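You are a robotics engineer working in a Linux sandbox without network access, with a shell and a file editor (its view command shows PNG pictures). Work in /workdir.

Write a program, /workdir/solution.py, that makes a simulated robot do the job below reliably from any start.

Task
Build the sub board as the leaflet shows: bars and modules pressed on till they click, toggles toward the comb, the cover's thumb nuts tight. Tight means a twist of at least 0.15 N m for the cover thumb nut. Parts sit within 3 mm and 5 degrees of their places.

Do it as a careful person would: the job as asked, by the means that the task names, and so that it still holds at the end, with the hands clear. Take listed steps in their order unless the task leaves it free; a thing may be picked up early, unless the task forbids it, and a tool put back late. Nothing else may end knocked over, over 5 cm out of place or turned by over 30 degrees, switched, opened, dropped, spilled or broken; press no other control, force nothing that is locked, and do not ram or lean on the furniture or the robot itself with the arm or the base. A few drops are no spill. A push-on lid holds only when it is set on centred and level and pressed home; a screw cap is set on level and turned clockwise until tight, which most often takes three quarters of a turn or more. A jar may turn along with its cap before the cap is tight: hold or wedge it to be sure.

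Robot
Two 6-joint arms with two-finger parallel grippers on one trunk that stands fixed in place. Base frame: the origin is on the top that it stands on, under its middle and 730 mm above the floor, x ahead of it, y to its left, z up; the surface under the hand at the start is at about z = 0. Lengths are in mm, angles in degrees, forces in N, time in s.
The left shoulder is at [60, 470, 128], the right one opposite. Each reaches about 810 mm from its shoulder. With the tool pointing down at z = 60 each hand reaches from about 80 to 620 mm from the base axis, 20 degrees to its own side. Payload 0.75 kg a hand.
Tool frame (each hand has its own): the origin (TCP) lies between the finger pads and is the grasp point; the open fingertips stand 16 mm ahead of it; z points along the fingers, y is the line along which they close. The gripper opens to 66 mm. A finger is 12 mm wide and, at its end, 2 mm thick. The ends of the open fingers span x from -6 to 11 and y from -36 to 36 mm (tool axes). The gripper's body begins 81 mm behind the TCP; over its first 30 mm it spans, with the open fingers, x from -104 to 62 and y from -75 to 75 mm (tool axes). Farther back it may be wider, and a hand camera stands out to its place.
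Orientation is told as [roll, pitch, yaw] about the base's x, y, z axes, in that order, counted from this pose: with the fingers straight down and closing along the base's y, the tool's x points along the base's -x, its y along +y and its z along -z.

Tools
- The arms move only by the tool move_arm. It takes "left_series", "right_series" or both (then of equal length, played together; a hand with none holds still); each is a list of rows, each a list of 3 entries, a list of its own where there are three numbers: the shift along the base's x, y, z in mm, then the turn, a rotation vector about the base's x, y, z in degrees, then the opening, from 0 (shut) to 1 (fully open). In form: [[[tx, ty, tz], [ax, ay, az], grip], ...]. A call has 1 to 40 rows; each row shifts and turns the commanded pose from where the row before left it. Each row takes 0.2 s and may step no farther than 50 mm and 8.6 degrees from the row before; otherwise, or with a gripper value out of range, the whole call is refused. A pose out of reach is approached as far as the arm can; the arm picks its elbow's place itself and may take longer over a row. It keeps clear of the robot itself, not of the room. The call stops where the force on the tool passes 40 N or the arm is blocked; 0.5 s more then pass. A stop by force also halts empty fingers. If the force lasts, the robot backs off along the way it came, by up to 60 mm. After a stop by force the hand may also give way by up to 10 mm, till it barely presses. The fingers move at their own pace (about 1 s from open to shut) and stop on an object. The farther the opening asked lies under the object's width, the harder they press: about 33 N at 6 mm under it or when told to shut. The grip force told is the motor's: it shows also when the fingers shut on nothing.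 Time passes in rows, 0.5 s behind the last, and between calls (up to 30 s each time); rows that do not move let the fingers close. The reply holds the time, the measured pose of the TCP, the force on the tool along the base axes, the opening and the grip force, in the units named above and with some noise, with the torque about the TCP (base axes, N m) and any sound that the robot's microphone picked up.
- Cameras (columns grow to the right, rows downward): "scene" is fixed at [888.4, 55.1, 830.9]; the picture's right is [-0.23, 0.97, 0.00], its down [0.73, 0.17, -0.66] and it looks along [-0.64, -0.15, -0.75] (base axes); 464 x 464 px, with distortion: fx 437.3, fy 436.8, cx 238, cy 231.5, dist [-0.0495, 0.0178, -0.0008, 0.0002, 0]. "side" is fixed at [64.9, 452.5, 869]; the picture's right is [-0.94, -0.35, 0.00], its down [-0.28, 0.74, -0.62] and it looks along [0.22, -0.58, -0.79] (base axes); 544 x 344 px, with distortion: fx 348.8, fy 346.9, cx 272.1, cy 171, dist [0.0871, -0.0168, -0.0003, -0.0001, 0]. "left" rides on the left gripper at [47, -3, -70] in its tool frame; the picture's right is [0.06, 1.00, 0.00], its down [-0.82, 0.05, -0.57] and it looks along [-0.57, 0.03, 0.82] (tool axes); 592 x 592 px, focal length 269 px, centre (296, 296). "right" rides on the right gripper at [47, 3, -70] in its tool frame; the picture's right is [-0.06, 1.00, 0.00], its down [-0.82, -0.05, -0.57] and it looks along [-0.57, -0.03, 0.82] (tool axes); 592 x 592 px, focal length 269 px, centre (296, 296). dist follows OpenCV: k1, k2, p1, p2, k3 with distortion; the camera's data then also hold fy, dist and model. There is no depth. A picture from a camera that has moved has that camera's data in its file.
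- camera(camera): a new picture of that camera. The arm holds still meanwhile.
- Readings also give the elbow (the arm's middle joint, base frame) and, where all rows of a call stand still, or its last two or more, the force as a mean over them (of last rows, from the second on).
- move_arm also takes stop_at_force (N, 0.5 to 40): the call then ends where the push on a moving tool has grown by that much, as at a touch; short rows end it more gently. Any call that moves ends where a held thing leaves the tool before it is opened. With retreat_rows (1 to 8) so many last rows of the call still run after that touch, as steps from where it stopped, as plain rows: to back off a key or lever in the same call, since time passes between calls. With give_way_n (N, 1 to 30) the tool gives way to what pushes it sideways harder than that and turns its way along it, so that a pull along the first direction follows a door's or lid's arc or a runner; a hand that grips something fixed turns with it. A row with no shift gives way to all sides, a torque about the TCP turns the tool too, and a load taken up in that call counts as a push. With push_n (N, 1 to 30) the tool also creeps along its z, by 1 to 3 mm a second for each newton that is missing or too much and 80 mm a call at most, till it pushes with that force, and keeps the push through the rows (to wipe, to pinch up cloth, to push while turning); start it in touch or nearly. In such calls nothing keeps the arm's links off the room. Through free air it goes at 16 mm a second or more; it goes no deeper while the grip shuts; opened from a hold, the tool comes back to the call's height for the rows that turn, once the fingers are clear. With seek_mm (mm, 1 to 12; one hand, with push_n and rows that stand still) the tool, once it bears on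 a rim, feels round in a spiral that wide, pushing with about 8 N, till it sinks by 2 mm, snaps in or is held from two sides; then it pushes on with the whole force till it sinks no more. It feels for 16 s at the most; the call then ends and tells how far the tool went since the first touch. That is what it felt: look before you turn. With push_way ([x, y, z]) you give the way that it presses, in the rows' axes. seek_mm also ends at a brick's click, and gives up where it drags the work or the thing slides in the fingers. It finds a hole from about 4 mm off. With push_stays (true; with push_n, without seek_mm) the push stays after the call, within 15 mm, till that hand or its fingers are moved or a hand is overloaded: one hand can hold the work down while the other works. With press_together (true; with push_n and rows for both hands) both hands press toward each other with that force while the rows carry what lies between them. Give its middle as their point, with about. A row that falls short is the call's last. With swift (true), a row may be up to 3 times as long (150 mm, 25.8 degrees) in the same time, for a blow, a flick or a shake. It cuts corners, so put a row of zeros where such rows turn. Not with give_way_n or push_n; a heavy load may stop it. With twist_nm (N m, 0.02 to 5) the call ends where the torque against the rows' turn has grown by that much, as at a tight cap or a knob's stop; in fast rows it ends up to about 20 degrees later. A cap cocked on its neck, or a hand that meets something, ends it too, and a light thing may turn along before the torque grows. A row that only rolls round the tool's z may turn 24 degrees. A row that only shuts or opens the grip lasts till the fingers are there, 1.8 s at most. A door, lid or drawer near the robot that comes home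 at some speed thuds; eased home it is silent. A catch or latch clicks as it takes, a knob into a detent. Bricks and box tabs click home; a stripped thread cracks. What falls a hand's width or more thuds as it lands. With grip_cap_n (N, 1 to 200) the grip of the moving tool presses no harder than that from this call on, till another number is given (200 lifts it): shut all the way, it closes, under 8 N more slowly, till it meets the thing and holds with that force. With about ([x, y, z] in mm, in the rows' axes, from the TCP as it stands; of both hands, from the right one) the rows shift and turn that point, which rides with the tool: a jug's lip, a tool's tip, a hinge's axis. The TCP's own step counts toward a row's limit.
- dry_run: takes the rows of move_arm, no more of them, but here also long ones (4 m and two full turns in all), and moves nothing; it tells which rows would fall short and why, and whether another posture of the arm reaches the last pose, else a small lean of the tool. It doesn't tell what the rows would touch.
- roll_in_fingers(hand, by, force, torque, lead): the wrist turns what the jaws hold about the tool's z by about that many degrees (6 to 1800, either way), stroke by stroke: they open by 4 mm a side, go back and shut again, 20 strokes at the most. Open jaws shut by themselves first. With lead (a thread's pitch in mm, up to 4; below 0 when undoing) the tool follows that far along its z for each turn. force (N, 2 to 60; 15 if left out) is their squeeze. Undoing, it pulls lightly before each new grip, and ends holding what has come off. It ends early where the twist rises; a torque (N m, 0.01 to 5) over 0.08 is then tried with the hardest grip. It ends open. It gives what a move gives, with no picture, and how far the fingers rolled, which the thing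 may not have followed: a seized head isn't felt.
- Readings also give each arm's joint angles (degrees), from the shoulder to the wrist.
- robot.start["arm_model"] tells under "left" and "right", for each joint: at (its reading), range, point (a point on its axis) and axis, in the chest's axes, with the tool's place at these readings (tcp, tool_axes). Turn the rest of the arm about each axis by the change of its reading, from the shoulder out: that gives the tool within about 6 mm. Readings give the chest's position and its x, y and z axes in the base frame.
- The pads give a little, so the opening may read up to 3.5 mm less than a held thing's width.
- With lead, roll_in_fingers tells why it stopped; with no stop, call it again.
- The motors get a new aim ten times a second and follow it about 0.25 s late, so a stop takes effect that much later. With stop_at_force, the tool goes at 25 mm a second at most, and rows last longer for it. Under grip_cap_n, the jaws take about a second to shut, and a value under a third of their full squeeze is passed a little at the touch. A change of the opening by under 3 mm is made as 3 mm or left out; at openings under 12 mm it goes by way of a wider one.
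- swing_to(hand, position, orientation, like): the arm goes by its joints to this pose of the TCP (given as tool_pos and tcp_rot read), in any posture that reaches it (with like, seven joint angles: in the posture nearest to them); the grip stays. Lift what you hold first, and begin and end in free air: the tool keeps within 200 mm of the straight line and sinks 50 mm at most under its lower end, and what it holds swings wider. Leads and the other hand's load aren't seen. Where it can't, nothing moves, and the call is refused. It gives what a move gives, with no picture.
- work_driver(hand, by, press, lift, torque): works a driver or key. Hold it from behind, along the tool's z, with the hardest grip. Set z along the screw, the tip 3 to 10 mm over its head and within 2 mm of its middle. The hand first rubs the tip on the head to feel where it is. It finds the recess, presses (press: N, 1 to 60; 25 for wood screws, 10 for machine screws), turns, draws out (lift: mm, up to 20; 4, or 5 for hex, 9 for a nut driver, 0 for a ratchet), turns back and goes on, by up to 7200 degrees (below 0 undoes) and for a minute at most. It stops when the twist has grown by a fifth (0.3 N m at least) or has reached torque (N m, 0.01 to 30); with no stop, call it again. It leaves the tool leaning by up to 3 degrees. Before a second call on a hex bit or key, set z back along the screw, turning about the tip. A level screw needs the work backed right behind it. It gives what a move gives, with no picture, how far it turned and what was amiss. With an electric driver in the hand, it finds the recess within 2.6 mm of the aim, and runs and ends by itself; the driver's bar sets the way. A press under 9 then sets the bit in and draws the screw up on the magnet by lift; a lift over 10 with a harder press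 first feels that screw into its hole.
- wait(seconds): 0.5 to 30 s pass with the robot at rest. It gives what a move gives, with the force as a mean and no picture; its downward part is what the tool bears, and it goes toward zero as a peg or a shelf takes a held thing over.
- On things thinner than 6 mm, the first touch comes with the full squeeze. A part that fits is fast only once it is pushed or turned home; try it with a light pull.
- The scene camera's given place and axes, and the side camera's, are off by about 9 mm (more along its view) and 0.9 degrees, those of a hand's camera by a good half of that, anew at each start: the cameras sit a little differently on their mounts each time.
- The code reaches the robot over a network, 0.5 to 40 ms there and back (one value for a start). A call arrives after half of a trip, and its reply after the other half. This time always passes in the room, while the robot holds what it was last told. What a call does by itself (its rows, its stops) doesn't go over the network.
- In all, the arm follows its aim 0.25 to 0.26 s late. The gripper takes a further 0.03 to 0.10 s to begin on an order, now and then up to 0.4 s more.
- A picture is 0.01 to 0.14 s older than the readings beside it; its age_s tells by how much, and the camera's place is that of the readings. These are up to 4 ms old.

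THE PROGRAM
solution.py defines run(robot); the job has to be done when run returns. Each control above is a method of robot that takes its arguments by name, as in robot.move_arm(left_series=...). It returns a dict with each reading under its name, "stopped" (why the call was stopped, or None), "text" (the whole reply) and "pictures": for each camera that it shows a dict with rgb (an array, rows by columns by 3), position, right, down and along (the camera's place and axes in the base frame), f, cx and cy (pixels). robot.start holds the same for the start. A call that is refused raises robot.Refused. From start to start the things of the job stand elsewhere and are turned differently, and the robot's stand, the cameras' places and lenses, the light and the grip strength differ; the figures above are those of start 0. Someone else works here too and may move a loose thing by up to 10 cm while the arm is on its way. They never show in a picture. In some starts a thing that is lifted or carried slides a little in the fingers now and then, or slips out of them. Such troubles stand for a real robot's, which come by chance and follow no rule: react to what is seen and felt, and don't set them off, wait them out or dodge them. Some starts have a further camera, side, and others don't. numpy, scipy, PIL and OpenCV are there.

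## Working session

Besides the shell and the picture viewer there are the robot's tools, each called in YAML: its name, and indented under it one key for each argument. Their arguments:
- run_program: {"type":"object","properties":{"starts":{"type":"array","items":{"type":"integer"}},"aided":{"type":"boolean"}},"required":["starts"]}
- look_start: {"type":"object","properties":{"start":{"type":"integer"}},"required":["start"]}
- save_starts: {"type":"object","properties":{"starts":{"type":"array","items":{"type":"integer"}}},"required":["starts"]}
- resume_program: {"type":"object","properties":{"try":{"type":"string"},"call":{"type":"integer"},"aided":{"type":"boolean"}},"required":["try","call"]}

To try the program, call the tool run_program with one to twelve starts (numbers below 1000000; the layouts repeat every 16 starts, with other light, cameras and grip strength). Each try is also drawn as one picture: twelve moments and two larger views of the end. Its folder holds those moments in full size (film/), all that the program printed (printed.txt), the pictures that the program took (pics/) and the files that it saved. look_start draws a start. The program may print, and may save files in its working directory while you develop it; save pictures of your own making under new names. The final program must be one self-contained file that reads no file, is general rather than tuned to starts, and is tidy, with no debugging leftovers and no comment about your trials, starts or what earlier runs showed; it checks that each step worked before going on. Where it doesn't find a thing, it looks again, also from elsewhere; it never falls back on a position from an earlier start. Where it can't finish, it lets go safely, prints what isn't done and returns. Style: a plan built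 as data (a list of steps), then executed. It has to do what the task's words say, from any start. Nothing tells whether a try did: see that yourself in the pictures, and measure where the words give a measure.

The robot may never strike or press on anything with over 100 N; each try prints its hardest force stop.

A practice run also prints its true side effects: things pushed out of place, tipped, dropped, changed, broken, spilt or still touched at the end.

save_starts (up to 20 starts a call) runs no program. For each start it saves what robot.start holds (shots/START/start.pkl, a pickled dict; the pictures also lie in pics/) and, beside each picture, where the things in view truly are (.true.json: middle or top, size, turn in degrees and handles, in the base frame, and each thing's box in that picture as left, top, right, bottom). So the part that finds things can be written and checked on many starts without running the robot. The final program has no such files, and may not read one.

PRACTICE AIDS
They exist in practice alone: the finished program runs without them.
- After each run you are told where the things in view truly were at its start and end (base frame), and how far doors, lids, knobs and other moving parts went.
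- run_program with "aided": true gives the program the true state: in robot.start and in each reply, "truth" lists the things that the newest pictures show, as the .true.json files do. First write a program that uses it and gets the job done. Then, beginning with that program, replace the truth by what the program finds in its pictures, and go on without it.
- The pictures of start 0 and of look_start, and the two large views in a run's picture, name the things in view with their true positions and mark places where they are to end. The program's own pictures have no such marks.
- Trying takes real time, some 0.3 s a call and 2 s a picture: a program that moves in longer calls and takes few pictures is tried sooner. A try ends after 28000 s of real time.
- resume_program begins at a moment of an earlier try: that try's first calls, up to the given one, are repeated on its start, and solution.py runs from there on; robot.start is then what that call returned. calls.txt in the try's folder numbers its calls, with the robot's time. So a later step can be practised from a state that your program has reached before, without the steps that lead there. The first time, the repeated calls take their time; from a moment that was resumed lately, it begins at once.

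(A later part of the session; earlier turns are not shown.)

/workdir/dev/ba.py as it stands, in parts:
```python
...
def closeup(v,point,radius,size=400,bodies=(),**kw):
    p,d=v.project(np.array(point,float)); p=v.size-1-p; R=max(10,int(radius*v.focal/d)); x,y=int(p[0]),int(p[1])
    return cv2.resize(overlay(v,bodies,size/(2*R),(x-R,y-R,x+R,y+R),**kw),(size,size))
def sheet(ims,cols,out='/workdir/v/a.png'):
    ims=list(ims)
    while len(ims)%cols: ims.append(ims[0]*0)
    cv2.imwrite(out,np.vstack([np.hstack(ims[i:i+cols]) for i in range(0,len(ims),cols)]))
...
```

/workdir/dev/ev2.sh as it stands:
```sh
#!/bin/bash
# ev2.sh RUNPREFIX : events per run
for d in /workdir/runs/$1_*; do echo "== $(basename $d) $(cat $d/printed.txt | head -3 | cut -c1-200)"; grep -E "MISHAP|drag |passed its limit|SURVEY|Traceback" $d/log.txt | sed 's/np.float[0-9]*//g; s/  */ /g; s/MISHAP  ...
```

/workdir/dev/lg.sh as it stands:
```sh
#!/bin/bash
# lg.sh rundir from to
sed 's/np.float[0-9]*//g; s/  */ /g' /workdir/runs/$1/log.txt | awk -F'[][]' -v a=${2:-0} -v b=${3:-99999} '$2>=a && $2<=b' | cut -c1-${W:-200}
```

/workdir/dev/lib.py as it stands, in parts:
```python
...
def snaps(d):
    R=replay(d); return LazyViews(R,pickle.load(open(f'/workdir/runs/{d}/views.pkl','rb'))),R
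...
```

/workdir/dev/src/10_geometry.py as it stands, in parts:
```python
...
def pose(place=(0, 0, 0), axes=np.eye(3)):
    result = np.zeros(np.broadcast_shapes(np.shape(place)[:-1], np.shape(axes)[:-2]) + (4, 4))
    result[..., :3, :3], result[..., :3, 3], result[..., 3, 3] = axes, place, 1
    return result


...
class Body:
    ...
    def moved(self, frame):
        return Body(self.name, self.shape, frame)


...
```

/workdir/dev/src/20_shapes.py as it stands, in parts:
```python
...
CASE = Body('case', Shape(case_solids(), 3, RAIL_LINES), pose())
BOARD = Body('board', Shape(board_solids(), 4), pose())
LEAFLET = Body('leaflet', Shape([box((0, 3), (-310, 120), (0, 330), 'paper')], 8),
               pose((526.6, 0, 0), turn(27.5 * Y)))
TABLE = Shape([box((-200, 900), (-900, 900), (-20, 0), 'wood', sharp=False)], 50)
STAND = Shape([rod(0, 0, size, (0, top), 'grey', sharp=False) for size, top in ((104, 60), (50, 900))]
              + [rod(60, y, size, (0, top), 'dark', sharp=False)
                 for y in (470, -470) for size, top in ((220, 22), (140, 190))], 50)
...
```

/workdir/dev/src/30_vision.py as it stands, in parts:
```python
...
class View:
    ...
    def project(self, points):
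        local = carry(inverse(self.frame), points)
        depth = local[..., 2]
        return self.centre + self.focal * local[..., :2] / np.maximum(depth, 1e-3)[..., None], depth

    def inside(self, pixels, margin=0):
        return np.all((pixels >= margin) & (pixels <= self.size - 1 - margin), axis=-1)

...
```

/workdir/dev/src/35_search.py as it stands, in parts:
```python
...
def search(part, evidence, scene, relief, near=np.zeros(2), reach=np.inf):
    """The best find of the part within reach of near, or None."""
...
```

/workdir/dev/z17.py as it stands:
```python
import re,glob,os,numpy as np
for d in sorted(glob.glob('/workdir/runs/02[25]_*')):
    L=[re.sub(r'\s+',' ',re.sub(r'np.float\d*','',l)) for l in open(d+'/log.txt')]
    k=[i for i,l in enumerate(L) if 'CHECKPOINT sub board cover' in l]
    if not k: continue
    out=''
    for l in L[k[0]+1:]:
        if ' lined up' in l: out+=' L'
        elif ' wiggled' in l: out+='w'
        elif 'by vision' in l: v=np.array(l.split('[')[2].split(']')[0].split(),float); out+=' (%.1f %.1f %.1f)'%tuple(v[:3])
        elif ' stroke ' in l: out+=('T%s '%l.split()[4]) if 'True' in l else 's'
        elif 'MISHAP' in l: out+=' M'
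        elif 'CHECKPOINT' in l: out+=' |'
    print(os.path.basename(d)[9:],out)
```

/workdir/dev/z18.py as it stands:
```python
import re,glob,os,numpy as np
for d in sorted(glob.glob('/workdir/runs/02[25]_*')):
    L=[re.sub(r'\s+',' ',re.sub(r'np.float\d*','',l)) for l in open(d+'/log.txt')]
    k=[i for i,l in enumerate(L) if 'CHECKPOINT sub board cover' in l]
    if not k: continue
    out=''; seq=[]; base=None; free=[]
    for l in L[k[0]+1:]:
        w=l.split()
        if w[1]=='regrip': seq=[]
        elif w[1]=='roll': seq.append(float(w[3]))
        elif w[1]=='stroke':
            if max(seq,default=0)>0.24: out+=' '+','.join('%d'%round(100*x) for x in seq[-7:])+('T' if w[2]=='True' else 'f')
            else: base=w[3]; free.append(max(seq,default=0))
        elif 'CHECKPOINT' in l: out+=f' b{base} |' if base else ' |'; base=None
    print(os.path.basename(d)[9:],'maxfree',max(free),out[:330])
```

run_program:
  starts: [3008,3009,3011,3012,3000,3006,3015,3004,3007,3003]

```text
start 3008: the program ran to its end; ended at 1925 s after 1262 calls; force stops 0; side effects: none; picture: runs/026_start3008/film.png
truly, at the start (base frame, mm): comb busbar middle [426.0, -113.0, 30.0], turned -90.0 degrees; cable entry middle [149.0, -305.0, 12.0], turned -32.0 degrees; cable entry middle [243.0, -320.0, 27.0], turned 101.0 degrees; cable entry middle [226.0, -472.0, 27.0], turned -3.0 degrees; sub board cover middle [408.0, -373.0, 43.0], turned -90.0 degrees; main switch middle [484.0, 183.0, 33.0], turned -83.0 degrees; earth leakage breaker middle [408.0, 112.0, 55.0], turned -90.0 degrees; twenty five amp breaker middle [263.0, 152.0, 55.0], turned -90.0 degrees; twenty amp breaker middle [263.0, 277.0, 55.0], turned -90.0 degrees; twenty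 amp breaker middle [263.0, 87.0, 55.0], turned -90.0 degrees; ten amp breaker middle [408.0, 272.0, 55.0], turned -90.0 degrees; six amp breaker middle [263.0, 215.0, 55.0], turned -90.0 degrees; blank module middle [448.0, 37.0, 51.0], turned -90.0 degrees; earth bar middle [479.0, -207.0, 22.0], turned 37.0 degrees; neutral bar middle [474.0, -29.0, 22.0], turned -9.0 degrees; cover thumb nut middle [226.0, -560.0, 9.0], turned 144.0 degrees
truly, at the end (base frame, mm): comb busbar middle [242.0, -111.0, 74.0], turned -90.0 degrees; cable entry middle [376.0, -148.0, 37.0], turned -90.0 degrees; cable entry middle [376.0, -93.0, 38.0], turned 90.0 degrees; cable entry middle [376.0, -38.0, 37.0], turned 90.0 degrees; sub board cover middle [287.0, -94.0, 76.0], turned -90.0 degrees; main switch middle [287.0, -21.0, 62.0], turned -90.0 degrees; earth leakage breaker middle [287.0, -57.0, 62.0], turned -90.0 degrees; twenty five amp breaker middle [287.0, -84.0, 62.0], turned -90.0 degrees; twenty amp breaker middle [287.0, -102.0, 62.0], turned -90.0 degrees; twenty amp breaker middle [287.0, -120.0, 62.0], turned -90.0 degrees; ten amp breaker middle [287.0, -138.0, 62.0], turned -90.0 degrees; six amp breaker middle [287.0, -156.0, 62.0], turned -90.0 degrees; blank module middle [287.0, -174.0, 58.0], turned -90.0 degrees; earth bar middle [348.0, -50.0, 34.0], turned 90.0 degrees; neutral bar middle [348.0, -136.0, 34.0], turned 90.0 degrees; cover thumb nut middle [353.0, -193.0, 100.0], turned 58.0 degrees

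start 3009: the program ran to its end; ended at 1746 s after 1170 calls; force stops 0; side effects: none; picture: runs/026_start3009/film.png
truly, at the start (base frame, mm): comb busbar middle [435.0, -159.0, 29.0], turned -96.0 degrees; cable entry middle [132.0, -197.0, 12.0], turned -89.0 degrees; cable entry middle [163.0, -330.0, 12.0], turned 158.0 degrees; cable entry middle [237.0, -509.0, 27.0], turned 80.0 degrees; sub board cover middle [408.0, -373.0, 43.0], turned -90.0 degrees; main switch middle [496.0, 194.0, 33.0], turned 1.0 degrees; earth leakage breaker middle [408.0, 112.0, 55.0], turned -90.0 degrees; twenty five amp breaker middle [263.0, 152.0, 55.0], turned -90.0 degrees; twenty amp breaker middle [263.0, 277.0, 55.0], turned -90.0 degrees; twenty amp breaker middle [263.0, 87.0, 55.0], turned -90.0 degrees; ten amp breaker middle [408.0, 272.0, 55.0], turned -90.0 degrees; six amp breaker middle [263.0, 215.0, 55.0], turned -90.0 degrees; blank module middle [448.0, 37.0, 51.0], turned -90.0 degrees; earth bar middle [483.0, -156.0, 28.0], turned -90.0 degrees; neutral bar middle [437.0, -21.0, 22.0], turned 106.0 degrees; cover thumb nut middle [221.0, -257.0, 24.0], turned 48.0 degrees
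truly, at the end (base frame, mm): comb busbar middle [243.0, -111.0, 74.0], turned -90.0 degrees; cable entry middle [376.0, -148.0, 37.0], turned -90.0 degrees; cable entry middle [376.0, -93.0, 38.0], turned -90.0 degrees; cable entry middle [376.0, -38.0, 37.0], turned -90.0 degrees; sub board cover middle [288.0, -92.0, 76.0], turned -90.0 degrees; main switch middle [287.0, -21.0, 62.0], turned -90.0 degrees; earth leakage breaker middle [287.0, -56.0, 62.0], turned -90.0 degrees; twenty five amp breaker middle [287.0, -84.0, 62.0], turned -90.0 degrees; twenty amp breaker middle [287.0, -102.0, 62.0], turned -90.0 degrees; twenty amp breaker middle [287.0, -120.0, 62.0], turned -90.0 degrees; ten amp breaker middle [287.0, -138.0, 62.0], turned -90.0 degrees; six amp breaker middle [287.0, -156.0, 62.0], turned -90.0 degrees; blank module middle [287.0, -174.0, 58.0], turned -90.0 degrees; earth bar middle [348.0, -50.0, 34.0], turned -90.0 degrees; cover thumb nut middle [353.0, -193.0, 100.0], turned -46.0 degrees; cover thumb nut middle [221.0, 7.0, 98.0], turned -121.0 degrees

start 3011: the program ran to its end; ended at 1804 s after 1177 calls; force stops 0; side effects: none; picture: runs/026_start3011/film.png
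truly, at the start (base frame, mm): comb busbar middle [426.0, -113.0, 30.0], turned -90.0 degrees; cable entry middle [188.0, -376.0, 27.0], turned -172.0 degrees; cable entry middle [134.0, -292.0, 12.0], turned -88.0 degrees; cable entry middle [196.0, -483.0, 27.0], turned -45.0 degrees; sub board cover middle [408.0, -373.0, 43.0], turned -90.0 degrees; main switch middle [488.0, 203.0, 33.0], turned 19.0 degrees; earth leakage breaker middle [408.0, 112.0, 55.0], turned -90.0 degrees; twenty five amp breaker middle [263.0, 152.0, 55.0], turned -90.0 degrees; twenty amp breaker middle [263.0, 277.0, 55.0], turned -90.0 degrees; twenty amp breaker middle [263.0, 87.0, 55.0], turned -90.0 degrees; ten amp breaker middle [408.0, 272.0, 55.0], turned -90.0 degrees; six amp breaker middle [263.0, 215.0, 55.0], turned -90.0 degrees; blank module middle [448.0, 37.0, 51.0], turned -90.0 degrees; earth bar middle [475.0, -160.0, 22.0], turned 106.0 degrees; neutral bar middle [483.0, -70.0, 28.0], turned -90.0 degrees; cover thumb nut middle [130.0, -340.0, 9.0], turned 16.0 degrees
truly, at the end (base frame, mm): comb busbar middle [242.0, -112.0, 74.0], turned -91.0 degrees; cable entry middle [376.0, -94.0, 38.0], turned -90.0 degrees; cable entry middle [376.0, -39.0, 37.0], turned -90.0 degrees; cable entry middle [376.0, -149.0, 37.0], turned 90.0 degrees; sub board cover middle [287.0, -93.0, 76.0], turned -90.0 degrees; main switch middle [287.0, -21.0, 62.0], turned -90.0 degrees; earth leakage breaker middle [287.0, -58.0, 62.0], turned -90.0 degrees; twenty five amp breaker middle [287.0, -84.0, 62.0], turned -90.0 degrees; twenty amp breaker middle [287.0, -102.0, 62.0], turned -90.0 degrees; twenty amp breaker middle [287.0, -120.0, 62.0], turned -90.0 degrees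; ten amp breaker middle [287.0, -138.0, 62.0], turned -90.0 degrees; six amp breaker middle [287.0, -156.0, 62.0], turned -90.0 degrees; blank module middle [287.0, -174.0, 58.0], turned -90.0 degrees; earth bar middle [348.0, -50.0, 34.0], turned 90.0 degrees; neutral bar middle [348.0, -136.0, 34.0], turned -90.0 degrees; cover thumb nut middle [353.0, -193.0, 100.0], turned 113.0 degrees

start 3012: the program ran to its end; ended at 1948 s after 1266 calls; force stops 0; side effects: none; picture: runs/026_start3012/film.png
truly, at the start (base frame, mm): comb busbar middle [426.0, -113.0, 30.0], turned -90.0 degrees; cable entry middle [126.0, -358.0, 12.0], turned 158.0 degrees; cable entry middle [234.0, -241.0, 27.0], turned 175.0 degrees; cable entry middle [226.0, -498.0, 27.0], turned -48.0 degrees; sub board cover middle [408.0, -373.0, 43.0], turned -90.0 degrees; main switch middle [526.0, 196.0, 28.0], turned 0.0 degrees; earth leakage breaker middle [408.0, 112.0, 55.0], turned -90.0 degrees; twenty five amp breaker middle [263.0, 152.0, 55.0], turned -90.0 degrees; twenty amp breaker middle [263.0, 277.0, 55.0], turned -90.0 degrees; twenty amp breaker middle [263.0, 87.0, 55.0], turned -90.0 degrees; ten amp breaker middle [408.0, 272.0, 55.0], turned -90.0 degrees; six amp breaker middle [263.0, 215.0, 55.0], turned -90.0 degrees; blank module middle [448.0, 37.0, 51.0], turned -90.0 degrees; earth bar middle [471.0, -197.0, 22.0], turned 171.0 degrees; neutral bar middle [473.0, -114.0, 22.0], turned -94.0 degrees; cover thumb nut middle [136.0, -309.0, 9.0], turned 89.0 degrees
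truly, at the end (base frame, mm): comb busbar middle [244.0, -112.0, 74.0], turned -90.0 degrees; cable entry middle [376.0, -148.0, 37.0], turned -91.0 degrees; cable entry middle [376.0, -38.0, 37.0], turned -90.0 degrees; cable entry middle [376.0, -93.0, 38.0], turned 90.0 degrees; sub board cover middle [287.0, -94.0, 76.0], turned -90.0 degrees; main switch middle [287.0, -21.0, 62.0], turned -90.0 degrees; earth leakage breaker middle [287.0, -57.0, 62.0], turned -90.0 degrees; twenty five amp breaker middle [287.0, -84.0, 62.0], turned -90.0 degrees; twenty amp breaker middle [287.0, -102.0, 62.0], turned -90.0 degrees; twenty amp breaker middle [287.0, -120.0, 62.0], turned -90.0 degrees; ten amp breaker middle [287.0, -138.0, 62.0], turned -90.0 degrees; six amp breaker middle [287.0, -156.0, 62.0], turned -90.0 degrees; blank module middle [287.0, -174.0, 58.0], turned -90.0 degrees; earth bar middle [348.0, -50.0, 34.0], turned 90.0 degrees; neutral bar middle [348.0, -136.0, 34.0], turned -90.0 degrees; cover thumb nut middle [353.0, -193.0, 100.0], turned -12.0 degrees

start 3000: the program ran to its end; ended at 1840 s after 1226 calls; force stops 0; side effects: none; picture: runs/026_start3000/film.png
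truly, at the start (base frame, mm): comb busbar middle [426.0, -113.0, 30.0], turned -90.0 degrees; cable entry middle [151.0, -260.0, 12.0], turned -13.0 degrees; cable entry middle [199.0, -272.0, 27.0], turned -65.0 degrees; cable entry middle [196.0, -493.0, 27.0], turned 1.0 degrees; sub board cover middle [394.0, -363.0, 43.0], turned 89.0 degrees; main switch middle [408.0, 197.0, 55.0], turned -90.0 degrees; earth leakage breaker middle [408.0, 112.0, 55.0], turned -90.0 degrees; twenty five amp breaker middle [263.0, 152.0, 55.0], turned -90.0 degrees; twenty amp breaker middle [263.0, 277.0, 55.0], turned -90.0 degrees; twenty amp breaker middle [263.0, 87.0, 55.0], turned -90.0 degrees; ten amp breaker middle [408.0, 272.0, 55.0], turned -90.0 degrees; six amp breaker middle [263.0, 215.0, 55.0], turned -90.0 degrees; blank module middle [448.0, 37.0, 51.0], turned -90.0 degrees; earth bar middle [483.0, -156.0, 28.0], turned -90.0 degrees; neutral bar middle [483.0, -70.0, 28.0], turned -90.0 degrees; cover thumb nut middle [155.0, -150.0, 9.0], turned -148.0 degrees
truly, at the end (base frame, mm): cable entry middle [377.0, -38.0, 37.0], turned 90.0 degrees; cable entry middle [376.0, -93.0, 38.0], turned -90.0 degrees; cable entry middle [376.0, -149.0, 37.0], turned 90.0 degrees; sub board cover middle [287.0, -93.0, 76.0], turned 90.0 degrees; main switch middle [287.0, -21.0, 62.0], turned -90.0 degrees; earth leakage breaker middle [287.0, -57.0, 62.0], turned -90.0 degrees; twenty five amp breaker middle [287.0, -84.0, 62.0], turned -90.0 degrees; twenty amp breaker middle [288.0, -102.0, 62.0], turned -90.0 degrees; twenty amp breaker middle [287.0, -120.0, 62.0], turned -90.0 degrees; ten amp breaker middle [287.0, -138.0, 62.0], turned -90.0 degrees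; six amp breaker middle [288.0, -156.0, 62.0], turned -90.0 degrees; blank module middle [287.0, -174.0, 58.0], turned -90.0 degrees; neutral bar middle [348.0, -136.0, 34.0], turned -90.0 degrees; cover thumb nut middle [353.0, -193.0, 100.0], turned 43.0 degrees; cover thumb nut middle [221.0, 7.0, 98.0], turned 46.0 degrees; orange work t-shirt middle [542.0, 449.0, 44.0], its own corners (two of the hem, then the upper outer ends) [[550.0, 355.0, 4.0], [523.0, 459.0, 2.0], [671.0, 368.0, 12.0], [483.0, 380.0, 1.0]], the middle of its top edge [574.0, 559.0, 4.0], 12% lying open

start 3006: the program ran to its end; ended at 1834 s after 1175 calls; force stops 0; side effects: none; picture: runs/026_start3006/film.png
truly, at the start (base frame, mm): comb busbar middle [426.0, -113.0, 30.0], turned -90.0 degrees; cable entry middle [141.0, -162.0, 12.0], turned -82.0 degrees; cable entry middle [245.0, -344.0, 27.0], turned -49.0 degrees; cable entry middle [192.0, -485.0, 27.0], turned 67.0 degrees; sub board cover middle [460.0, -424.0, 43.0], turned 175.0 degrees; main switch middle [408.0, 197.0, 55.0], turned -90.0 degrees; earth leakage breaker middle [408.0, 112.0, 55.0], turned -90.0 degrees; twenty five amp breaker middle [263.0, 152.0, 55.0], turned -90.0 degrees; twenty amp breaker middle [263.0, 277.0, 55.0], turned -90.0 degrees; twenty amp breaker middle [263.0, 87.0, 55.0], turned -90.0 degrees; ten amp breaker middle [408.0, 272.0, 55.0], turned -90.0 degrees; six amp breaker middle [263.0, 215.0, 55.0], turned -90.0 degrees; blank module middle [448.0, 37.0, 51.0], turned -90.0 degrees; earth bar middle [483.0, -156.0, 28.0], turned -90.0 degrees; neutral bar middle [452.0, -33.0, 22.0], turned 11.0 degrees; cover thumb nut middle [153.0, -375.0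, 9.0], turned 12.0 degrees
truly, at the end (base frame, mm): comb busbar middle [242.0, -111.0, 74.0], turned -90.0 degrees; cable entry middle [376.0, -148.0, 37.0], turned -90.0 degrees; cable entry middle [377.0, -38.0, 37.0], turned 90.0 degrees; cable entry middle [376.0, -93.0, 38.0], turned 90.0 degrees; sub board cover middle [287.0, -93.0, 76.0], turned -91.0 degrees; main switch middle [287.0, -22.0, 62.0], turned -90.0 degrees; earth leakage breaker middle [287.0, -57.0, 62.0], turned -90.0 degrees; twenty five amp breaker middle [287.0, -84.0, 62.0], turned -90.0 degrees; twenty amp breaker middle [287.0, -102.0, 62.0], turned -90.0 degrees; twenty amp breaker middle [287.0, -120.0, 62.0], turned -90.0 degrees; ten amp breaker middle [287.0, -138.0, 62.0], turned -90.0 degrees; six amp breaker middle [287.0, -156.0, 62.0], turned -90.0 degrees; blank module middle [287.0, -174.0, 58.0], turned -90.0 degrees; earth bar middle [348.0, -50.0, 34.0], turned -90.0 degrees; neutral bar middle [348.0, -136.0, 34.0], turned -90.0 degrees; cover thumb nut middle [221.0, 7.0, 98.0], turned 25.0 degrees

start 3015: the program ran to its end; ended at 1891 s after 1248 calls; force stops 0; side effects: none; picture: runs/026_start3015/film.png
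truly, at the start (base frame, mm): comb busbar middle [427.0, -113.0, 30.0], turned -90.0 degrees; cable entry middle [153.0, -161.0, 12.0], turned -73.0 degrees; cable entry middle [149.0, -305.0, 12.0], turned 61.0 degrees; cable entry middle [173.0, -404.0, 20.0], turned 7.0 degrees; sub board cover middle [408.0, -373.0, 43.0], turned -90.0 degrees; main switch middle [408.0, 197.0, 55.0], turned -90.0 degrees; earth leakage breaker middle [479.0, 111.0, 33.0], turned 34.0 degrees; twenty five amp breaker middle [263.0, 152.0, 55.0], turned -90.0 degrees; twenty amp breaker middle [263.0, 277.0, 55.0], turned -90.0 degrees; twenty amp breaker middle [263.0, 87.0, 55.0], turned -90.0 degrees; ten amp breaker middle [408.0, 272.0, 55.0], turned -90.0 degrees; six amp breaker middle [263.0, 215.0, 55.0], turned -90.0 degrees; blank module middle [448.0, 37.0, 51.0], turned -90.0 degrees; earth bar middle [460.0, -192.0, 22.0], turned -92.0 degrees; neutral bar middle [502.0, -22.0, 22.0], turned -87.0 degrees; cover thumb nut middle [243.0, -305.0, 24.0], turned 92.0 degrees
truly, at the end (base frame, mm): comb busbar middle [243.0, -111.0, 74.0], turned -91.0 degrees; cable entry middle [376.0, -93.0, 38.0], turned 90.0 degrees; cable entry middle [376.0, -38.0, 37.0], turned 90.0 degrees; cable entry middle [376.0, -148.0, 37.0], turned 90.0 degrees; sub board cover middle [286.0, -93.0, 76.0], turned -90.0 degrees; main switch middle [287.0, -21.0, 62.0], turned -90.0 degrees; earth leakage breaker middle [287.0, -57.0, 62.0], turned -90.0 degrees; twenty five amp breaker middle [287.0, -84.0, 62.0], turned -90.0 degrees; twenty amp breaker middle [287.0, -102.0, 62.0], turned -90.0 degrees; twenty amp breaker middle [287.0, -120.0, 62.0], turned -90.0 degrees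; ten amp breaker middle [287.0, -138.0, 62.0], turned -90.0 degrees; six amp breaker middle [287.0, -156.0, 62.0], turned -90.0 degrees; blank module middle [287.0, -174.0, 58.0], turned -90.0 degrees; earth bar middle [348.0, -50.0, 34.0], turned -90.0 degrees; neutral bar middle [348.0, -136.0, 34.0], turned -90.0 degrees; cover thumb nut middle [353.0, -193.0, 100.0], turned 58.0 degrees

start 3004: the program ran to its end; ended at 1790 s after 1200 calls; force stops 1, the hardest at 48 N; side effects: none; picture: runs/026_start3004/film.png
truly, at the start (base frame, mm): comb busbar middle [412.0, -69.0, 22.0], turned 91.0 degrees; cable entry middle [220.0, -248.0, 27.0], turned -127.0 degrees; cable entry middle [286.0, -383.0, 27.0], turned -29.0 degrees; cable entry middle [238.0, -403.0, 27.0], turned -67.0 degrees; sub board cover middle [463.0, -438.0, 40.0], turned -168.0 degrees; main switch middle [408.0, 197.0, 55.0], turned -90.0 degrees; earth leakage breaker middle [408.0, 112.0, 55.0], turned -90.0 degrees; twenty five amp breaker middle [263.0, 152.0, 55.0], turned -90.0 degrees; twenty amp breaker middle [263.0, 277.0, 55.0], turned -90.0 degrees; twenty amp breaker middle [263.0, 87.0, 55.0], turned -90.0 degrees; ten amp breaker middle [408.0, 272.0, 55.0], turned -90.0 degrees; six amp breaker middle [263.0, 215.0, 55.0], turned -90.0 degrees; blank module middle [448.0, 37.0, 51.0], turned -90.0 degrees; earth bar middle [483.0, -156.0, 28.0], turned -90.0 degrees; neutral bar middle [440.0, -274.0, 22.0], turned -22.0 degrees; cover thumb nut middle [141.0, -358.0, 9.0], turned -73.0 degrees
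truly, at the end (base frame, mm): comb busbar middle [242.0, -111.0, 74.0], turned -90.0 degrees; cable entry middle [377.0, -38.0, 37.0], turned -90.0 degrees; cable entry middle [376.0, -93.0, 38.0], turned 90.0 degrees; cable entry middle [376.0, -148.0, 37.0], turned -91.0 degrees; sub board cover middle [286.0, -93.0, 76.0], turned -90.0 degrees; main switch middle [288.0, -21.0, 62.0], turned -90.0 degrees; earth leakage breaker middle [288.0, -57.0, 62.0], turned -90.0 degrees; twenty five amp breaker middle [287.0, -84.0, 62.0], turned -90.0 degrees; twenty amp breaker middle [288.0, -102.0, 62.0], turned -90.0 degrees; twenty amp breaker middle [287.0, -120.0, 62.0], turned -90.0 degrees; ten amp breaker middle [287.0, -138.0, 62.0], turned -90.0 degrees; six amp breaker middle [288.0, -156.0, 62.0], turned -90.0 degrees; blank module middle [287.0, -174.0, 58.0], turned -90.0 degrees; earth bar middle [348.0, -50.0, 34.0], turned -90.0 degrees; neutral bar middle [348.0, -136.0, 34.0], turned 90.0 degrees; cover thumb nut middle [221.0, 7.0, 98.0], turned -129.0 degrees

start 3007: the program ran to its end; ended at 1797 s after 1190 calls; force stops 0; side effects: none; picture: runs/026_start3007/film.png
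truly, at the start (base frame, mm): comb busbar middle [426.0, -113.0, 30.0], turned -90.0 degrees; cable entry middle [155.0, -316.0, 12.0], turned 91.0 degrees; cable entry middle [158.0, -180.0, 12.0], turned -96.0 degrees; cable entry middle [187.0, -385.0, 27.0], turned -56.0 degrees; sub board cover middle [408.0, -373.0, 43.0], turned -90.0 degrees; main switch middle [476.0, 184.0, 33.0], turned 15.0 degrees; earth leakage breaker middle [408.0, 112.0, 55.0], turned -90.0 degrees; twenty five amp breaker middle [263.0, 152.0, 55.0], turned -90.0 degrees; twenty amp breaker middle [263.0, 277.0, 55.0], turned -90.0 degrees; twenty amp breaker middle [263.0, 87.0, 55.0], turned -90.0 degrees; ten amp breaker middle [408.0, 272.0, 55.0], turned -90.0 degrees; six amp breaker middle [263.0, 215.0, 55.0], turned -90.0 degrees; blank module middle [448.0, 37.0, 51.0], turned -90.0 degrees; earth bar middle [483.0, -156.0, 28.0], turned -90.0 degrees; neutral bar middle [438.0, -11.0, 22.0], turned 176.0 degrees; cover thumb nut middle [203.0, -530.0, 12.0], turned -6.0 degrees
truly, at the end (base frame, mm): comb busbar middle [242.0, -112.0, 74.0], turned -90.0 degrees; cable entry middle [376.0, -38.0, 37.0], turned 90.0 degrees; cable entry middle [376.0, -93.0, 38.0], turned -90.0 degrees; cable entry middle [376.0, -148.0, 37.0], turned -91.0 degrees; sub board cover middle [287.0, -93.0, 76.0], turned -90.0 degrees; main switch middle [287.0, -21.0, 62.0], turned -90.0 degrees; earth leakage breaker middle [287.0, -57.0, 62.0], turned -90.0 degrees; twenty five amp breaker middle [287.0, -84.0, 62.0], turned -90.0 degrees; twenty amp breaker middle [287.0, -102.0, 62.0], turned -90.0 degrees; twenty amp breaker middle [287.0, -120.0, 62.0], turned -90.0 degrees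; ten amp breaker middle [287.0, -138.0, 62.0], turned -90.0 degrees; six amp breaker middle [287.0, -156.0, 62.0], turned -90.0 degrees; blank module middle [287.0, -175.0, 58.0], turned -90.0 degrees; earth bar middle [348.0, -50.0, 34.0], turned -90.0 degrees; neutral bar middle [348.0, -136.0, 34.0], turned -90.0 degrees; cover thumb nut middle [353.0, -193.0, 100.0], turned 148.0 degrees

start 3003: the program ran to its end; ended at 2078 s after 1311 calls; force stops 1, the hardest at 40 N; side effects: none; picture: runs/026_start3003/film.png
truly, at the start (base frame, mm): comb busbar middle [427.0, -63.0, 30.0], turned -90.0 degrees; cable entry middle [161.0, -294.0, 6.0], turned -104.0 degrees; cable entry middle [233.0, -475.0, 20.0], turned 85.0 degrees; cable entry middle [190.0, -398.0, 27.0], turned -123.0 degrees; sub board cover middle [408.0, -323.0, 43.0], turned -90.0 degrees; main switch middle [502.0, 242.0, 33.0], turned 5.0 degrees; earth leakage breaker middle [408.0, 162.0, 55.0], turned -90.0 degrees; twenty five amp breaker middle [263.0, 202.0, 55.0], turned -90.0 degrees; twenty amp breaker middle [263.0, 327.0, 55.0], turned -90.0 degrees; twenty amp breaker middle [263.0, 137.0, 55.0], turned -90.0 degrees; ten amp breaker middle [408.0, 322.0, 55.0], turned -90.0 degrees; six amp breaker middle [263.0, 265.0, 55.0], turned -90.0 degrees; blank module middle [448.0, 87.0, 51.0], turned -90.0 degrees; earth bar middle [490.0, -43.0, 22.0], turned 85.0 degrees; neutral bar middle [462.0, 49.0, 22.0], turned 5.0 degrees; cover thumb nut middle [261.0, -205.0, 24.0], turned -28.0 degrees
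truly, at the end (base frame, mm): comb busbar middle [243.0, -61.0, 74.0], turned -90.0 degrees; cable entry middle [376.0, -43.0, 38.0], turned -90.0 degrees; cable entry middle [377.0, -98.0, 37.0], turned -90.0 degrees; cable entry middle [377.0, 12.0, 37.0], turned 90.0 degrees; sub board cover middle [287.0, -42.0, 76.0], turned -91.0 degrees; main switch middle [287.0, 29.0, 62.0], turned -90.0 degrees; earth leakage breaker middle [287.0, -7.0, 62.0], turned -90.0 degrees; twenty five amp breaker middle [287.0, -34.0, 62.0], turned -90.0 degrees; twenty amp breaker middle [287.0, -70.0, 62.0], turned -90.0 degrees; twenty amp breaker middle [287.0, -52.0, 62.0], turned -90.0 degrees; ten amp breaker middle [287.0, -88.0, 62.0], turned -90.0 degrees; six amp breaker middle [287.0, -106.0, 62.0], turned -90.0 degrees; blank module middle [287.0, -124.0, 58.0], turned -90.0 degrees; earth bar middle [348.0, 0.0, 34.0], turned 90.0 degrees; cover thumb nut middle [221.0, 57.0, 98.0], turned -63.0 degrees; cover thumb nut middle [353.0, -143.0, 100.0], turned -13.0 degrees
```

```bash
cd /workdir/dev; cp -r src src_old26; ./ev2.sh 026; sed -i 's/02\[25\]_/026_/' z17.py z18.py; python3 z17.py; grep -E "RESULT (comb|earth bar)" ../runs/026_start3000/log.txt | sed 's/np.float[0-9]*//g; s/  */ /g'
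```

```text
== 026_start3000 
[22] SURVEY missing ['cable entry 0'];[531] ten amp breaker SLIP; seeks 5
== 026_start3003 
[22] SURVEY missing ['cable entry 0'];[166] LIMIT at 40 N (the readings are from after the stop); ;[167] cable entry the hand cannot get down there;[172] cable entry the hand cannot get down there;[1089] cover thumb nut NOHOLD; seeks 2
== 026_start3004 
[22] SURVEY missing ['cable entry 0'];[933] LIMIT at 48 N (the readings are from after the stop); ;[934] cover thumb nut NOHOLD;[939] DRAG;[958] cover thumb nut NOWAY; seeks 3
== 026_start3006 
[22] SURVEY missing ['cover thumb nut 0']; seeks 2
== 026_start3007 
[21] SURVEY missing ['cover thumb nut 0']; seeks 10
== 026_start3008 
[21] SURVEY missing [];[464] twenty amp breaker SLIP;[531] twenty amp breaker SLIP;[997] cover thumb nut NOHOLD; seeks 2
== 026_start3009 
[21] SURVEY missing [];[336] twenty five amp breaker the hand cannot get down there;[337] twenty five amp breaker SLIP;[443] twenty amp breaker SLIP; seeks 2
== 026_start3011 
[22] SURVEY missing [];[64] cable entry NOHOLD; seeks 0
== 026_start3012 
[22] SURVEY missing [];[404] earth leakage breaker SLIP; seeks 1
== 026_start3015 
[21] SURVEY missing ['cable entry 0'];[123] cable entry the hand cannot get down there; seeks 2
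3000  Lw (-0.0 -0.1 1.9)sssssssT0.34  | L (0.4 0.1 1.6)sssssssT0.35  |T0.39  |T0.37  |
3003  L (0.2 -0.1 2.0)sssssssT0.49  | M L (0.3 -0.6 1.9)sssssssT0.38  |T0.50  |T0.39  |
3004  L (0.5 -0.2 1.9)sssssssT0.55  | M M L (0.1 0.2 2.3)sssssssT0.43  |T0.44  |T0.39  |
3006  L (0.5 0.2 1.2)sssssssT0.39  | L (0.3 -0.1 2.1)sssssssT0.36  |T0.46  |T0.35  |
3007  L (0.5 0.4 1.2)sssssssT0.42  | L (-0.1 -0.0 2.6)sssssssT0.36  |T0.45  |T0.36  |
3008  L (0.4 0.1 0.8)sssssssT0.39  | M L (0.0 0.2 1.2)sssssssT0.32  |T0.38  |T0.50  |
3009  L (0.3 -0.6 2.3)sssssssT0.37  | L (-0.2 0.5 2.0)sssssssT0.34  |T0.37  |ssT0.35  |
3011  Lw (0.5 -0.1 1.8)sssssssT0.40  | L (0.1 0.1 1.8)sssssssT0.42  |T0.39  |T0.41  |
3012  L (0.5 0.4 0.9)sssssssT0.37  | L (0.1 -0.5 1.5)sssssssT0.40  |T0.40  |T0.37  |
3015  L (0.4 0.2 1.5)sssssssT0.45  | L (-0.1 0.2 2.5)sssssssT0.34  |T0.45  |sT0.48  |
[183] RESULT earth bar 0.65 0.65 [-0.35 -0.03 0.4 -0.17 1.13 -0.19] []
[735] RESULT comb busbar 0.32 0.37 [-0.17 -0.22 0.99 2.19 2.1 0.09] []
```

```bash
cd /workdir/dev; W=175 ./lg.sh 026_start3003 138 200 | head -30; echo; W=175 ./lg.sh 026_start3004 915 945 | head -16; echo;  W=175 ./lg.sh 026_start3015 100 140 | head -16; echo; W=175 ./lg.sh 026_start3009 322 345 | head
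```

```text
[140] seek cable entry 0 240 -290 []
[144] seek cable entry 0 220 -490 [('cable entry 0', array([ 231.68, -525.1 , 26. ]))]
[144] LEG cable entry 0 right [ 0. 0. 15.] True [ 231.69 -525.11 14.75] [ 376.6 -148. 23.6] 0.07
[148] examine cable entry 0 [((0.61), (0.34)), ((0.49), (0.39))] 0.32 75.18 [ 0.29 0.08 0.04 0.14 0.13 -1.13]
[148] local search ((0.60599756), (0.44763390661779273), array([ 232.1 , -525.51, 17.74]))
[148] LEG cable entry 0 right [ 0. 0. 11.5] False [ 231.63 -536.75 17.74] [ 250. -330. 14.9] 29.98
[152] examine cable entry 0 [((0.65), (0.3)), ((0.69), (0.37))] 0.39 46.72 [ 1.36 20.11 0.06 1.39 -6.57 177.28]
[152] LEG cable entry 0 right [ 0. 0. 15.] False [ 233. -516.64 17.8 ] [ 250. -330. 14.9] 34.18
[156] examine cable entry 0 [((0.55), (0.34)), ((0.57), (0.33))] 0.52 42.54 [-1. -3.97 -0.68 -4.15 -0.69 5.31]
[159] descent [-0.16 -0.1 0.5 0.27 -0.07 0.21] [ 1.6 -1.6 2.3]
[160] grip 9.80 11 [-0.36 -0.45 0.38 0.07 0.02 0.06]
[162] in hand cable entry 0 0.35 0.36 [ 0.18 0.14 0.27 0.05 -0.03 0. ] [-1.02 0.01 1.16 0.34 -2.32 -0.32] 
[162] in hand cable entry 0 0.35 0.39 [ 0.18 0.14 0.27 0.05 -0.03 0. ] [ 3.39 -0.16 0.18 0.75 28.36 -1.57] 
[164] in hand cable entry 0 0.30 0.30 [ 0.1 0.11 0.17 0.05 -0.02 0. ] [-3. -0.12 1. 0. -2.35 -0.12] 
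[164] in hand cable entry 0 0.30 0.31 [ 0.1 0.11 0.17 0.05 -0.02 0. ] [12.28 -0.05 3.12 0.44 13.33 -0.13] 
[166] SAID ['stopped in row 6 (right hand): the force on the tool passed its limit at 40 N (the readings are from after the stop); the commanded pose is now the measured one']
[166] set down [ -6.71 0.34 -13.22 -0.48 2.52 0.01] [ 1.7 0.8 -3.5]
[167] MISHAP cable entry the hand cannot get down there
[167] DETOUR [ 220. -480. 14.9]
[170] in hand cable entry 0 0.25 0.28 [ 0.17 -0.02 0.08 -0.02 -0.01 -0. ] [ 4.25 0.05 -2.2 0.08 2.95 -0.08] 
[170] in hand cable entry 0 0.25 0.35 [ 0.17 -0.02 0.08 -0.02 -0.01 -0. ] [ 3.16 -0.55 3.49 0.6 -22.47 -0.98] 
[172] set down [ 3.04 -6.09 -7.6 -1.92 -1.17 -0.15] [-1.2 3.8 30.3]
[172] MISHAP cable entry the hand cannot get down there
[172] DETOUR [ 250. -330. 14.9]
[175] in hand cable entry 0 0.22 0.49 [-0.18 0.17 -0.13 0.05 0.02 0.02] [ 2.85 -0.06 0.34 -0.31 -10.17 0.37] TAKEN
[175] in hand cable entry 0 0.49 0.57 [ 2.85 -0.06 0.34 -0.31 -10.17 0.37] [ -0.71 -0.13 -0.97 0.21 -25.28 0.49] 
[177] set down [-0.77 -0.11 0.27 0.31 0.45 -0.53] [-3.2 -4.1 16.7]
[180] LEG cable entry 0 right [ 0. 0. 15.] True [ 250.89 -330.07 14.9 ] [ 376.6 -148. 23.6] 0.00
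[185] examine cable entry 0 [((0.93), (0.55)), ((0.84), (0.55))] 0.74 54.89 [ 0.33 0.23 -0.2 -0.14 0.09 1.13]
[188] descent [-0.07 1.02 0.4 0.19 -0.16 -0.2 ] [0.5 0.3 3.7]

[916] regrip 23.50 [ 0.63 -0.85 0.16 -0.13 -0.11 0.28]
[918] roll -140.82 0.29 0.24 [1. 1.2 6.5]
[919] roll -135.82 0.55 0.50 [0.6 0.8 6.9]
[919] stroke True 0.05 0.55 [ 0.92 -0.72 0.36] []
[926] RESULT cover thumb nut 1 0.61 0.75 [ 0.12 0.1 -2.27 -0.55 -0.96 -0. ] []
[926] CHECKPOINT cover thumb nut
[926] LEG cover thumb nut 0 right [ 0. -0. 10.5] False [ 171.29 -411.78 -0.01] [ 350. -480. 14.96] 16.95
[930] examine cover thumb nut 0 [((0.62), (0.35)), ((0.69), (0.26))] 0.36 45.85 [-0.26 0.01 -0.13 -0.03 -0. 0.14]
[930] local search ((0.72561383), (0.5805032819103788), array([ 172.39, -412.52, 4.81]))
[933] SAID ['stopped in row 4 (right hand): the force on the tool passed its limit at 48 N (the readings are from after the stop); the commanded pose is now the measured one']
[933] descent [ 0.85 -0.76 -6.23 0.41 0.49 1.93] [0.4 0.5 3.3]
[934] MISHAP cover thumb nut the fingers did not get hold of it
[939] examine cover thumb nut 0 [((0.66), (0.38)), ((0.7), (0.28))] 0.40 32.57 [-1.67 0.31 2.8 0.53 0.95 0.01]
[939] drag cover thumb nut 0 [ 178.65 -413.97 29.75] 30.00 [ 0. 30. 0.] [7.84]
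[944] dragged 4.00 0.00 [ 0.54 -0.26 -3.58 0.16 -0.21 -0.11] [0.3 0.7 3.1]
[945] dragged 2.80 0.00 [ 0.67 -0.47 -2.6 0.18 -0.31 0.01] [1.1 0.2 3.6]

[100] examine cable entry 0 [((0.82), (0.43)), ((0.41), (0.26))] 0.40 74.53 [ 0.92 2.76 -7.06 -12.26 -8.21 -4.5 ]
[100] LEG cable entry 0 right [ 0. 0. 15.] False [ 178.52 -403.66 6.79] [ 120. -160. -0.1] 17.35
[106] examine cable entry 0 [((0.89), (0.38)), ((0.9), (0.5))] 0.43 60.68 [-3.81 -0.6 7.79 -3.55 12.38 0.17]
[106] LEG cable entry 0 right [-0. 0. 15.] False [ 174.71 -404.25 14.57] [ 220. -250. 14.9] 14.94
[112] examine cable entry 0 [((0.76), (0.44)), ((0.81), (0.46))] 0.56 63.85 [-2.35 0.4 -1.91 1.47 -1.64 -2.88]
[115] descent [ 0.73 -1.67 0.45 0.14 -0.54 -0.05] [1.6 0. 4.4]
[117] grip 10.00 11 [-1.26 0.15 -0.39 -0.22 0.17 0.03]
[119] in hand cable entry 0 0.25 0.49 [-0.33 0.14 -0.17 0.01 0.01 0.01] [ 1.24 0.14 1.46 -0.42 -0.97 0.7 ] TAKEN
[119] in hand cable entry 0 0.49 0.67 [ 1.24 0.14 1.46 -0.42 -0.97 0.7 ] [ -8.11 0.33 2.54 -1.27 -34.8 1.58] 
[121] in hand cable entry 0 0.26 0.50 [ 0.1 0.02 0.09 0.02 -0.01 -0.02] [-3.12 -0.12 -0.38 0.59 -5.35 0.13] TAKEN
[121] in hand cable entry 0 0.50 0.69 [-3.12 -0.12 -0.38 0.59 -5.35 0.13] [-10.76 0.22 -2.47 -0.67 -42.19 -0.51] 
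[123] set down [-1.77 -4.13 -6.1 -0.66 0.65 0.08] [-1.8 0.5 25.8]
[123] MISHAP cable entry the hand cannot get down there
[123] DETOUR [ 120. -160. -0.1]
[125] in hand cable entry 0 0.19 0.62 [-0.05 -0.12 0. 0.01 -0.01 -0.05] [-0.6 0.15 3.53 0.35 -9.59 -0.31] TAKEN
[127] set down [-0.63 -2.28 0.18 -0.02 0.42 0.16] [ 0.2 5.3 13.5]

[326] examine twenty five amp breaker [((0.67), (0.82))] 0.82 196.73 [ 0.08 -0.01 -0.57 -0.01 -0.03 -0.14]
[329] descent [-1.69 -1.04 0.89 -0.06 -0.09 -0.03] [ 0.6 -1. 3.1]
[331] grip 44.00 45.00 [ 0.18 0.15 1.08 -0.15 -0.08 -0.03]
[333] in hand twenty five amp breaker 0.73 0.74 [-0.02 0.2 -0.31 -0.12 -0.08 0.04] [-0.04 0.29 -0.43 -0.22 -0.15 0.06] 
[335] in hand twenty five amp breaker 0.10 0.21 [-0.02 0.02 0.07 -0.02 -0.06 0.02] [ 0.47 0.1 15.14 0.39 -2.63 0.85] 
[335] in hand twenty five amp breaker 0.10 0.25 [-0.02 0.02 0.07 -0.02 -0.06 0.02] [-13.84 -1.42 13.98 2.67 -13.62 2.75] 
[336] SAID ['stopped in row 1 (left hand): the held thing left the tool; the commanded pose is now the measured one']
[336] MISHAP twenty five amp breaker the hand cannot get down there
[336] DETOUR [120. -80. 0.]
[337] MISHAP twenty five amp breaker it slipped from the fingers
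```

```bash
cd /workdir/runs; python3 - <<'E'
import glob,re,numpy as np
for f in sorted(glob.glob('02[1256]_*/log.txt')):
    L=[re.sub(r'\s+',' ',re.sub(r'np.float\d*','',l)) for l in open(f)]; leg=None
    for i,l in enumerate(L):
        if ' LEG ' in l: leg=l
        if 'local search' in l and leg:
            o=re.search(r'(True|False) \[(.*?)\]',leg); o=np.array(o[2].split(),float)
            m=re.search(r'array\(\[(.*?)\]',l); p=m and np.array(m[1].split(','),float)
            if p is None or np.linalg.norm((p-o)[:2])>15:
                nxt=next((x for x in L[i+1:] if ' LEG ' in x),''); o2=re.search(r'(True|False) \[(.*?)\]',nxt)
                print(f[:-8],l.split()[0],re.search(r'LEG (.*?) (left|right)',leg)[1],o.round(),'->',p if p is None else p.round(), 'next',o2 and np.array(o2[2].split(),float).round())
E
```

```text
021_start1 [734] sub board cover [ 397. -344.   15.] -> None next [ 323. -555.   23.]
021_start1 [870] sub board cover [ 323. -555.   23.] -> None next [ 382. -347.   15.]
021_start1 [902] sub board cover [ 382. -347.   15.] -> None next [ 508. -445.   15.]
021_start1 [946] sub board cover [ 508. -445.   15.] -> None next [ 382. -347.   15.]
021_start1 [966] sub board cover [ 382. -347.   15.] -> None next [ 382. -347.   15.]
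021_start1 [1010] sub board cover [ 382. -347.   15.] -> None next [ 503. -441.   16.]
021_start1 [1160] sub board cover [ 503. -441.   16.] -> None next [ 382. -347.   14.]
021_start1 [1180] sub board cover [ 382. -347.   14.] -> None next [ 505. -448.   15.]
021_start1 [1238] sub board cover [ 505. -448.   15.] -> None next [ 382. -347.   14.]
021_start1 [1370] sub board cover [ 382. -347.   14.] -> None next [ 453. -304.   30.]
021_start1 [1420] sub board cover [ 453. -304.   30.] -> None next [ 258. -535.   28.]
021_start1 [1452] sub board cover [ 258. -535.   28.] -> None next [ 465. -342.   43.]
021_start1 [1464] sub board cover [ 465. -342.   43.] -> None next [ 287. -555.   25.]
021_start1 [1504] sub board cover [ 287. -555.   25.] -> None next None
021_start11 [75] cable entry 1 [ 150. -342.    7.] -> None next [ 125. -262.    5.]
021_start11 [247] cable entry 0 [ 220. -480.   15.] -> None next [ 217. -475.   33.]
021_start11 [339] earth bar [ 120. -240.    0.] -> None next [ 120. -240.    0.]
021_start11 [1440] cover thumb nut 0 [222.   7.  92.] -> None next [428. 278.  15.]
021_start11 [1455] cover thumb nut 0 [428. 278.  15.] -> None next None
021_start12 [147] earth bar [ 483. -156.   16.] -> None next [ 493. -240.   15.]
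021_start12 [729] sub board cover [ 488. -455.   16.] -> [ 432. -336.   53.] next [ 432. -336.   26.]
021_start12 [733] sub board cover [ 432. -336.   26.] -> [ 407. -456.   42.] next [ 406. -454.   15.]
021_start12 [737] sub board cover [ 406. -454.   15.] -> [ 480. -442.   37.] next [ 478. -440.   10.]
021_start7 [186] earth bar [ 474. -189.   23.] -> [ 475. -132.   22.] next [ 488. -132.   22.]
022_start1016 [190] neutral bar [467. -84.  44.] -> None next [482. -70.  16.]
022_start1016 [216] neutral bar [ 121. -237.    0.] -> None next [ 130. -237.    9.]
022_start1016 [252] neutral bar [ 130. -237.    9.] -> None next [  64. -261.   -0.]
022_start1019 [169] cable entry 0 [ 239. -542.   -0.] -> [ 232. -524.   21.] next [ 232. -523.   10.]
022_start1019 [262] earth bar [477. -92.  22.] -> [ 470. -150.   23.] next [ 457. -149.   23.]
022_start1022 [738] cover thumb nut 0 [ 235. -480.   15.] -> None next [ 295. -437.   15.]
025_start2010 [1101] cover thumb nut 0 [ 354. -194.   92.] -> [ 325. -246.   23.] next [ 325. -246.   31.]
025_start2015 [1039] cover thumb nut 0 [ 204. -526.   21.] -> [ 304. -551.    8.] next [ 304. -551.   16.]
025_start2015 [1044] cover thumb nut 0 [ 304. -551.   16.] -> None next [ 209. -535.   20.]
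026_start3000 [56] cable entry 1 [ 353. -403.   73.] -> None next [ 199. -272.   15.]
026_start3000 [769] cover thumb nut 0 [ 275. -451.   15.] -> [ 259. -440.   23.] next [ 259. -440.   15.]
026_start3003 [1094] cover thumb nut 0 [ 229. -399.   14.] -> [ 283. -346.   23.] next [ 283. -346.   15.]
026_start3008 [1002] cover thumb nut 1 [ 226. -560.   16.] -> [ 306. -536.    8.] next [ 306. -536.   16.]
```

```bash
cd /workdir/dev; grep "seek" ../runs/026_start3007/log.txt | cut -c1-110; cat > z19.py <<'E'
from lib import *
ims=[]
for d,lo,hi in (('025_start2015',975,1060),('026_start3007',860,1000)):
    V,R=snaps(d); P=np.array([202.8,-530.3,12.4]); table=Body('table',TABLE,pose()); stand=Body('stand',STAND,pose()); leaf=LEAFLET.moved(LEAFLET.frame)
    ids=[i for i in V if lo<i<hi and V.rows[i][0] is None and V.rows[i][2]=='right' and V.rows[i][5]['cover thumb nut 0'] is None]
    ids=[i for i in ids if V[i].inside(V[i].project(P)[0],10) and V[i].project(P)[1]<330]
    print(d,[(i,int(V[i].project(P)[1])) for i in ids])
    ims+=[closeup(V[i],P,40,220,[],scene=[CASE,BOARD]) for i in ids[:6]]
sheet(ims,6)
E
python3 z19.py
```

```text
[906] seek cover thumb nut 0 240 -290 []
[910] seek cover thumb nut 0 220 -490 []
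[914] seek cover thumb nut 0 150 -330 []
[918] seek cover thumb nut 0 150 -130 []
[922] seek cover thumb nut 0 440 -200 []
[926] seek cover thumb nut 0 440 -20 []
[930] seek cover thumb nut 0 400 -440 []
[935] seek cover thumb nut 0 450 180 []
[939] seek cover thumb nut 0 300 200 []
[943] seek cover thumb nut 0 140 120 [('cover thumb nut 0', array([ 205.43, -542.5 ,    7.97]))]
025_start2015 [(984, 176), (986, 209), (1006, 173)]
026_start3007 [(908, 176), (910, 206)]
```

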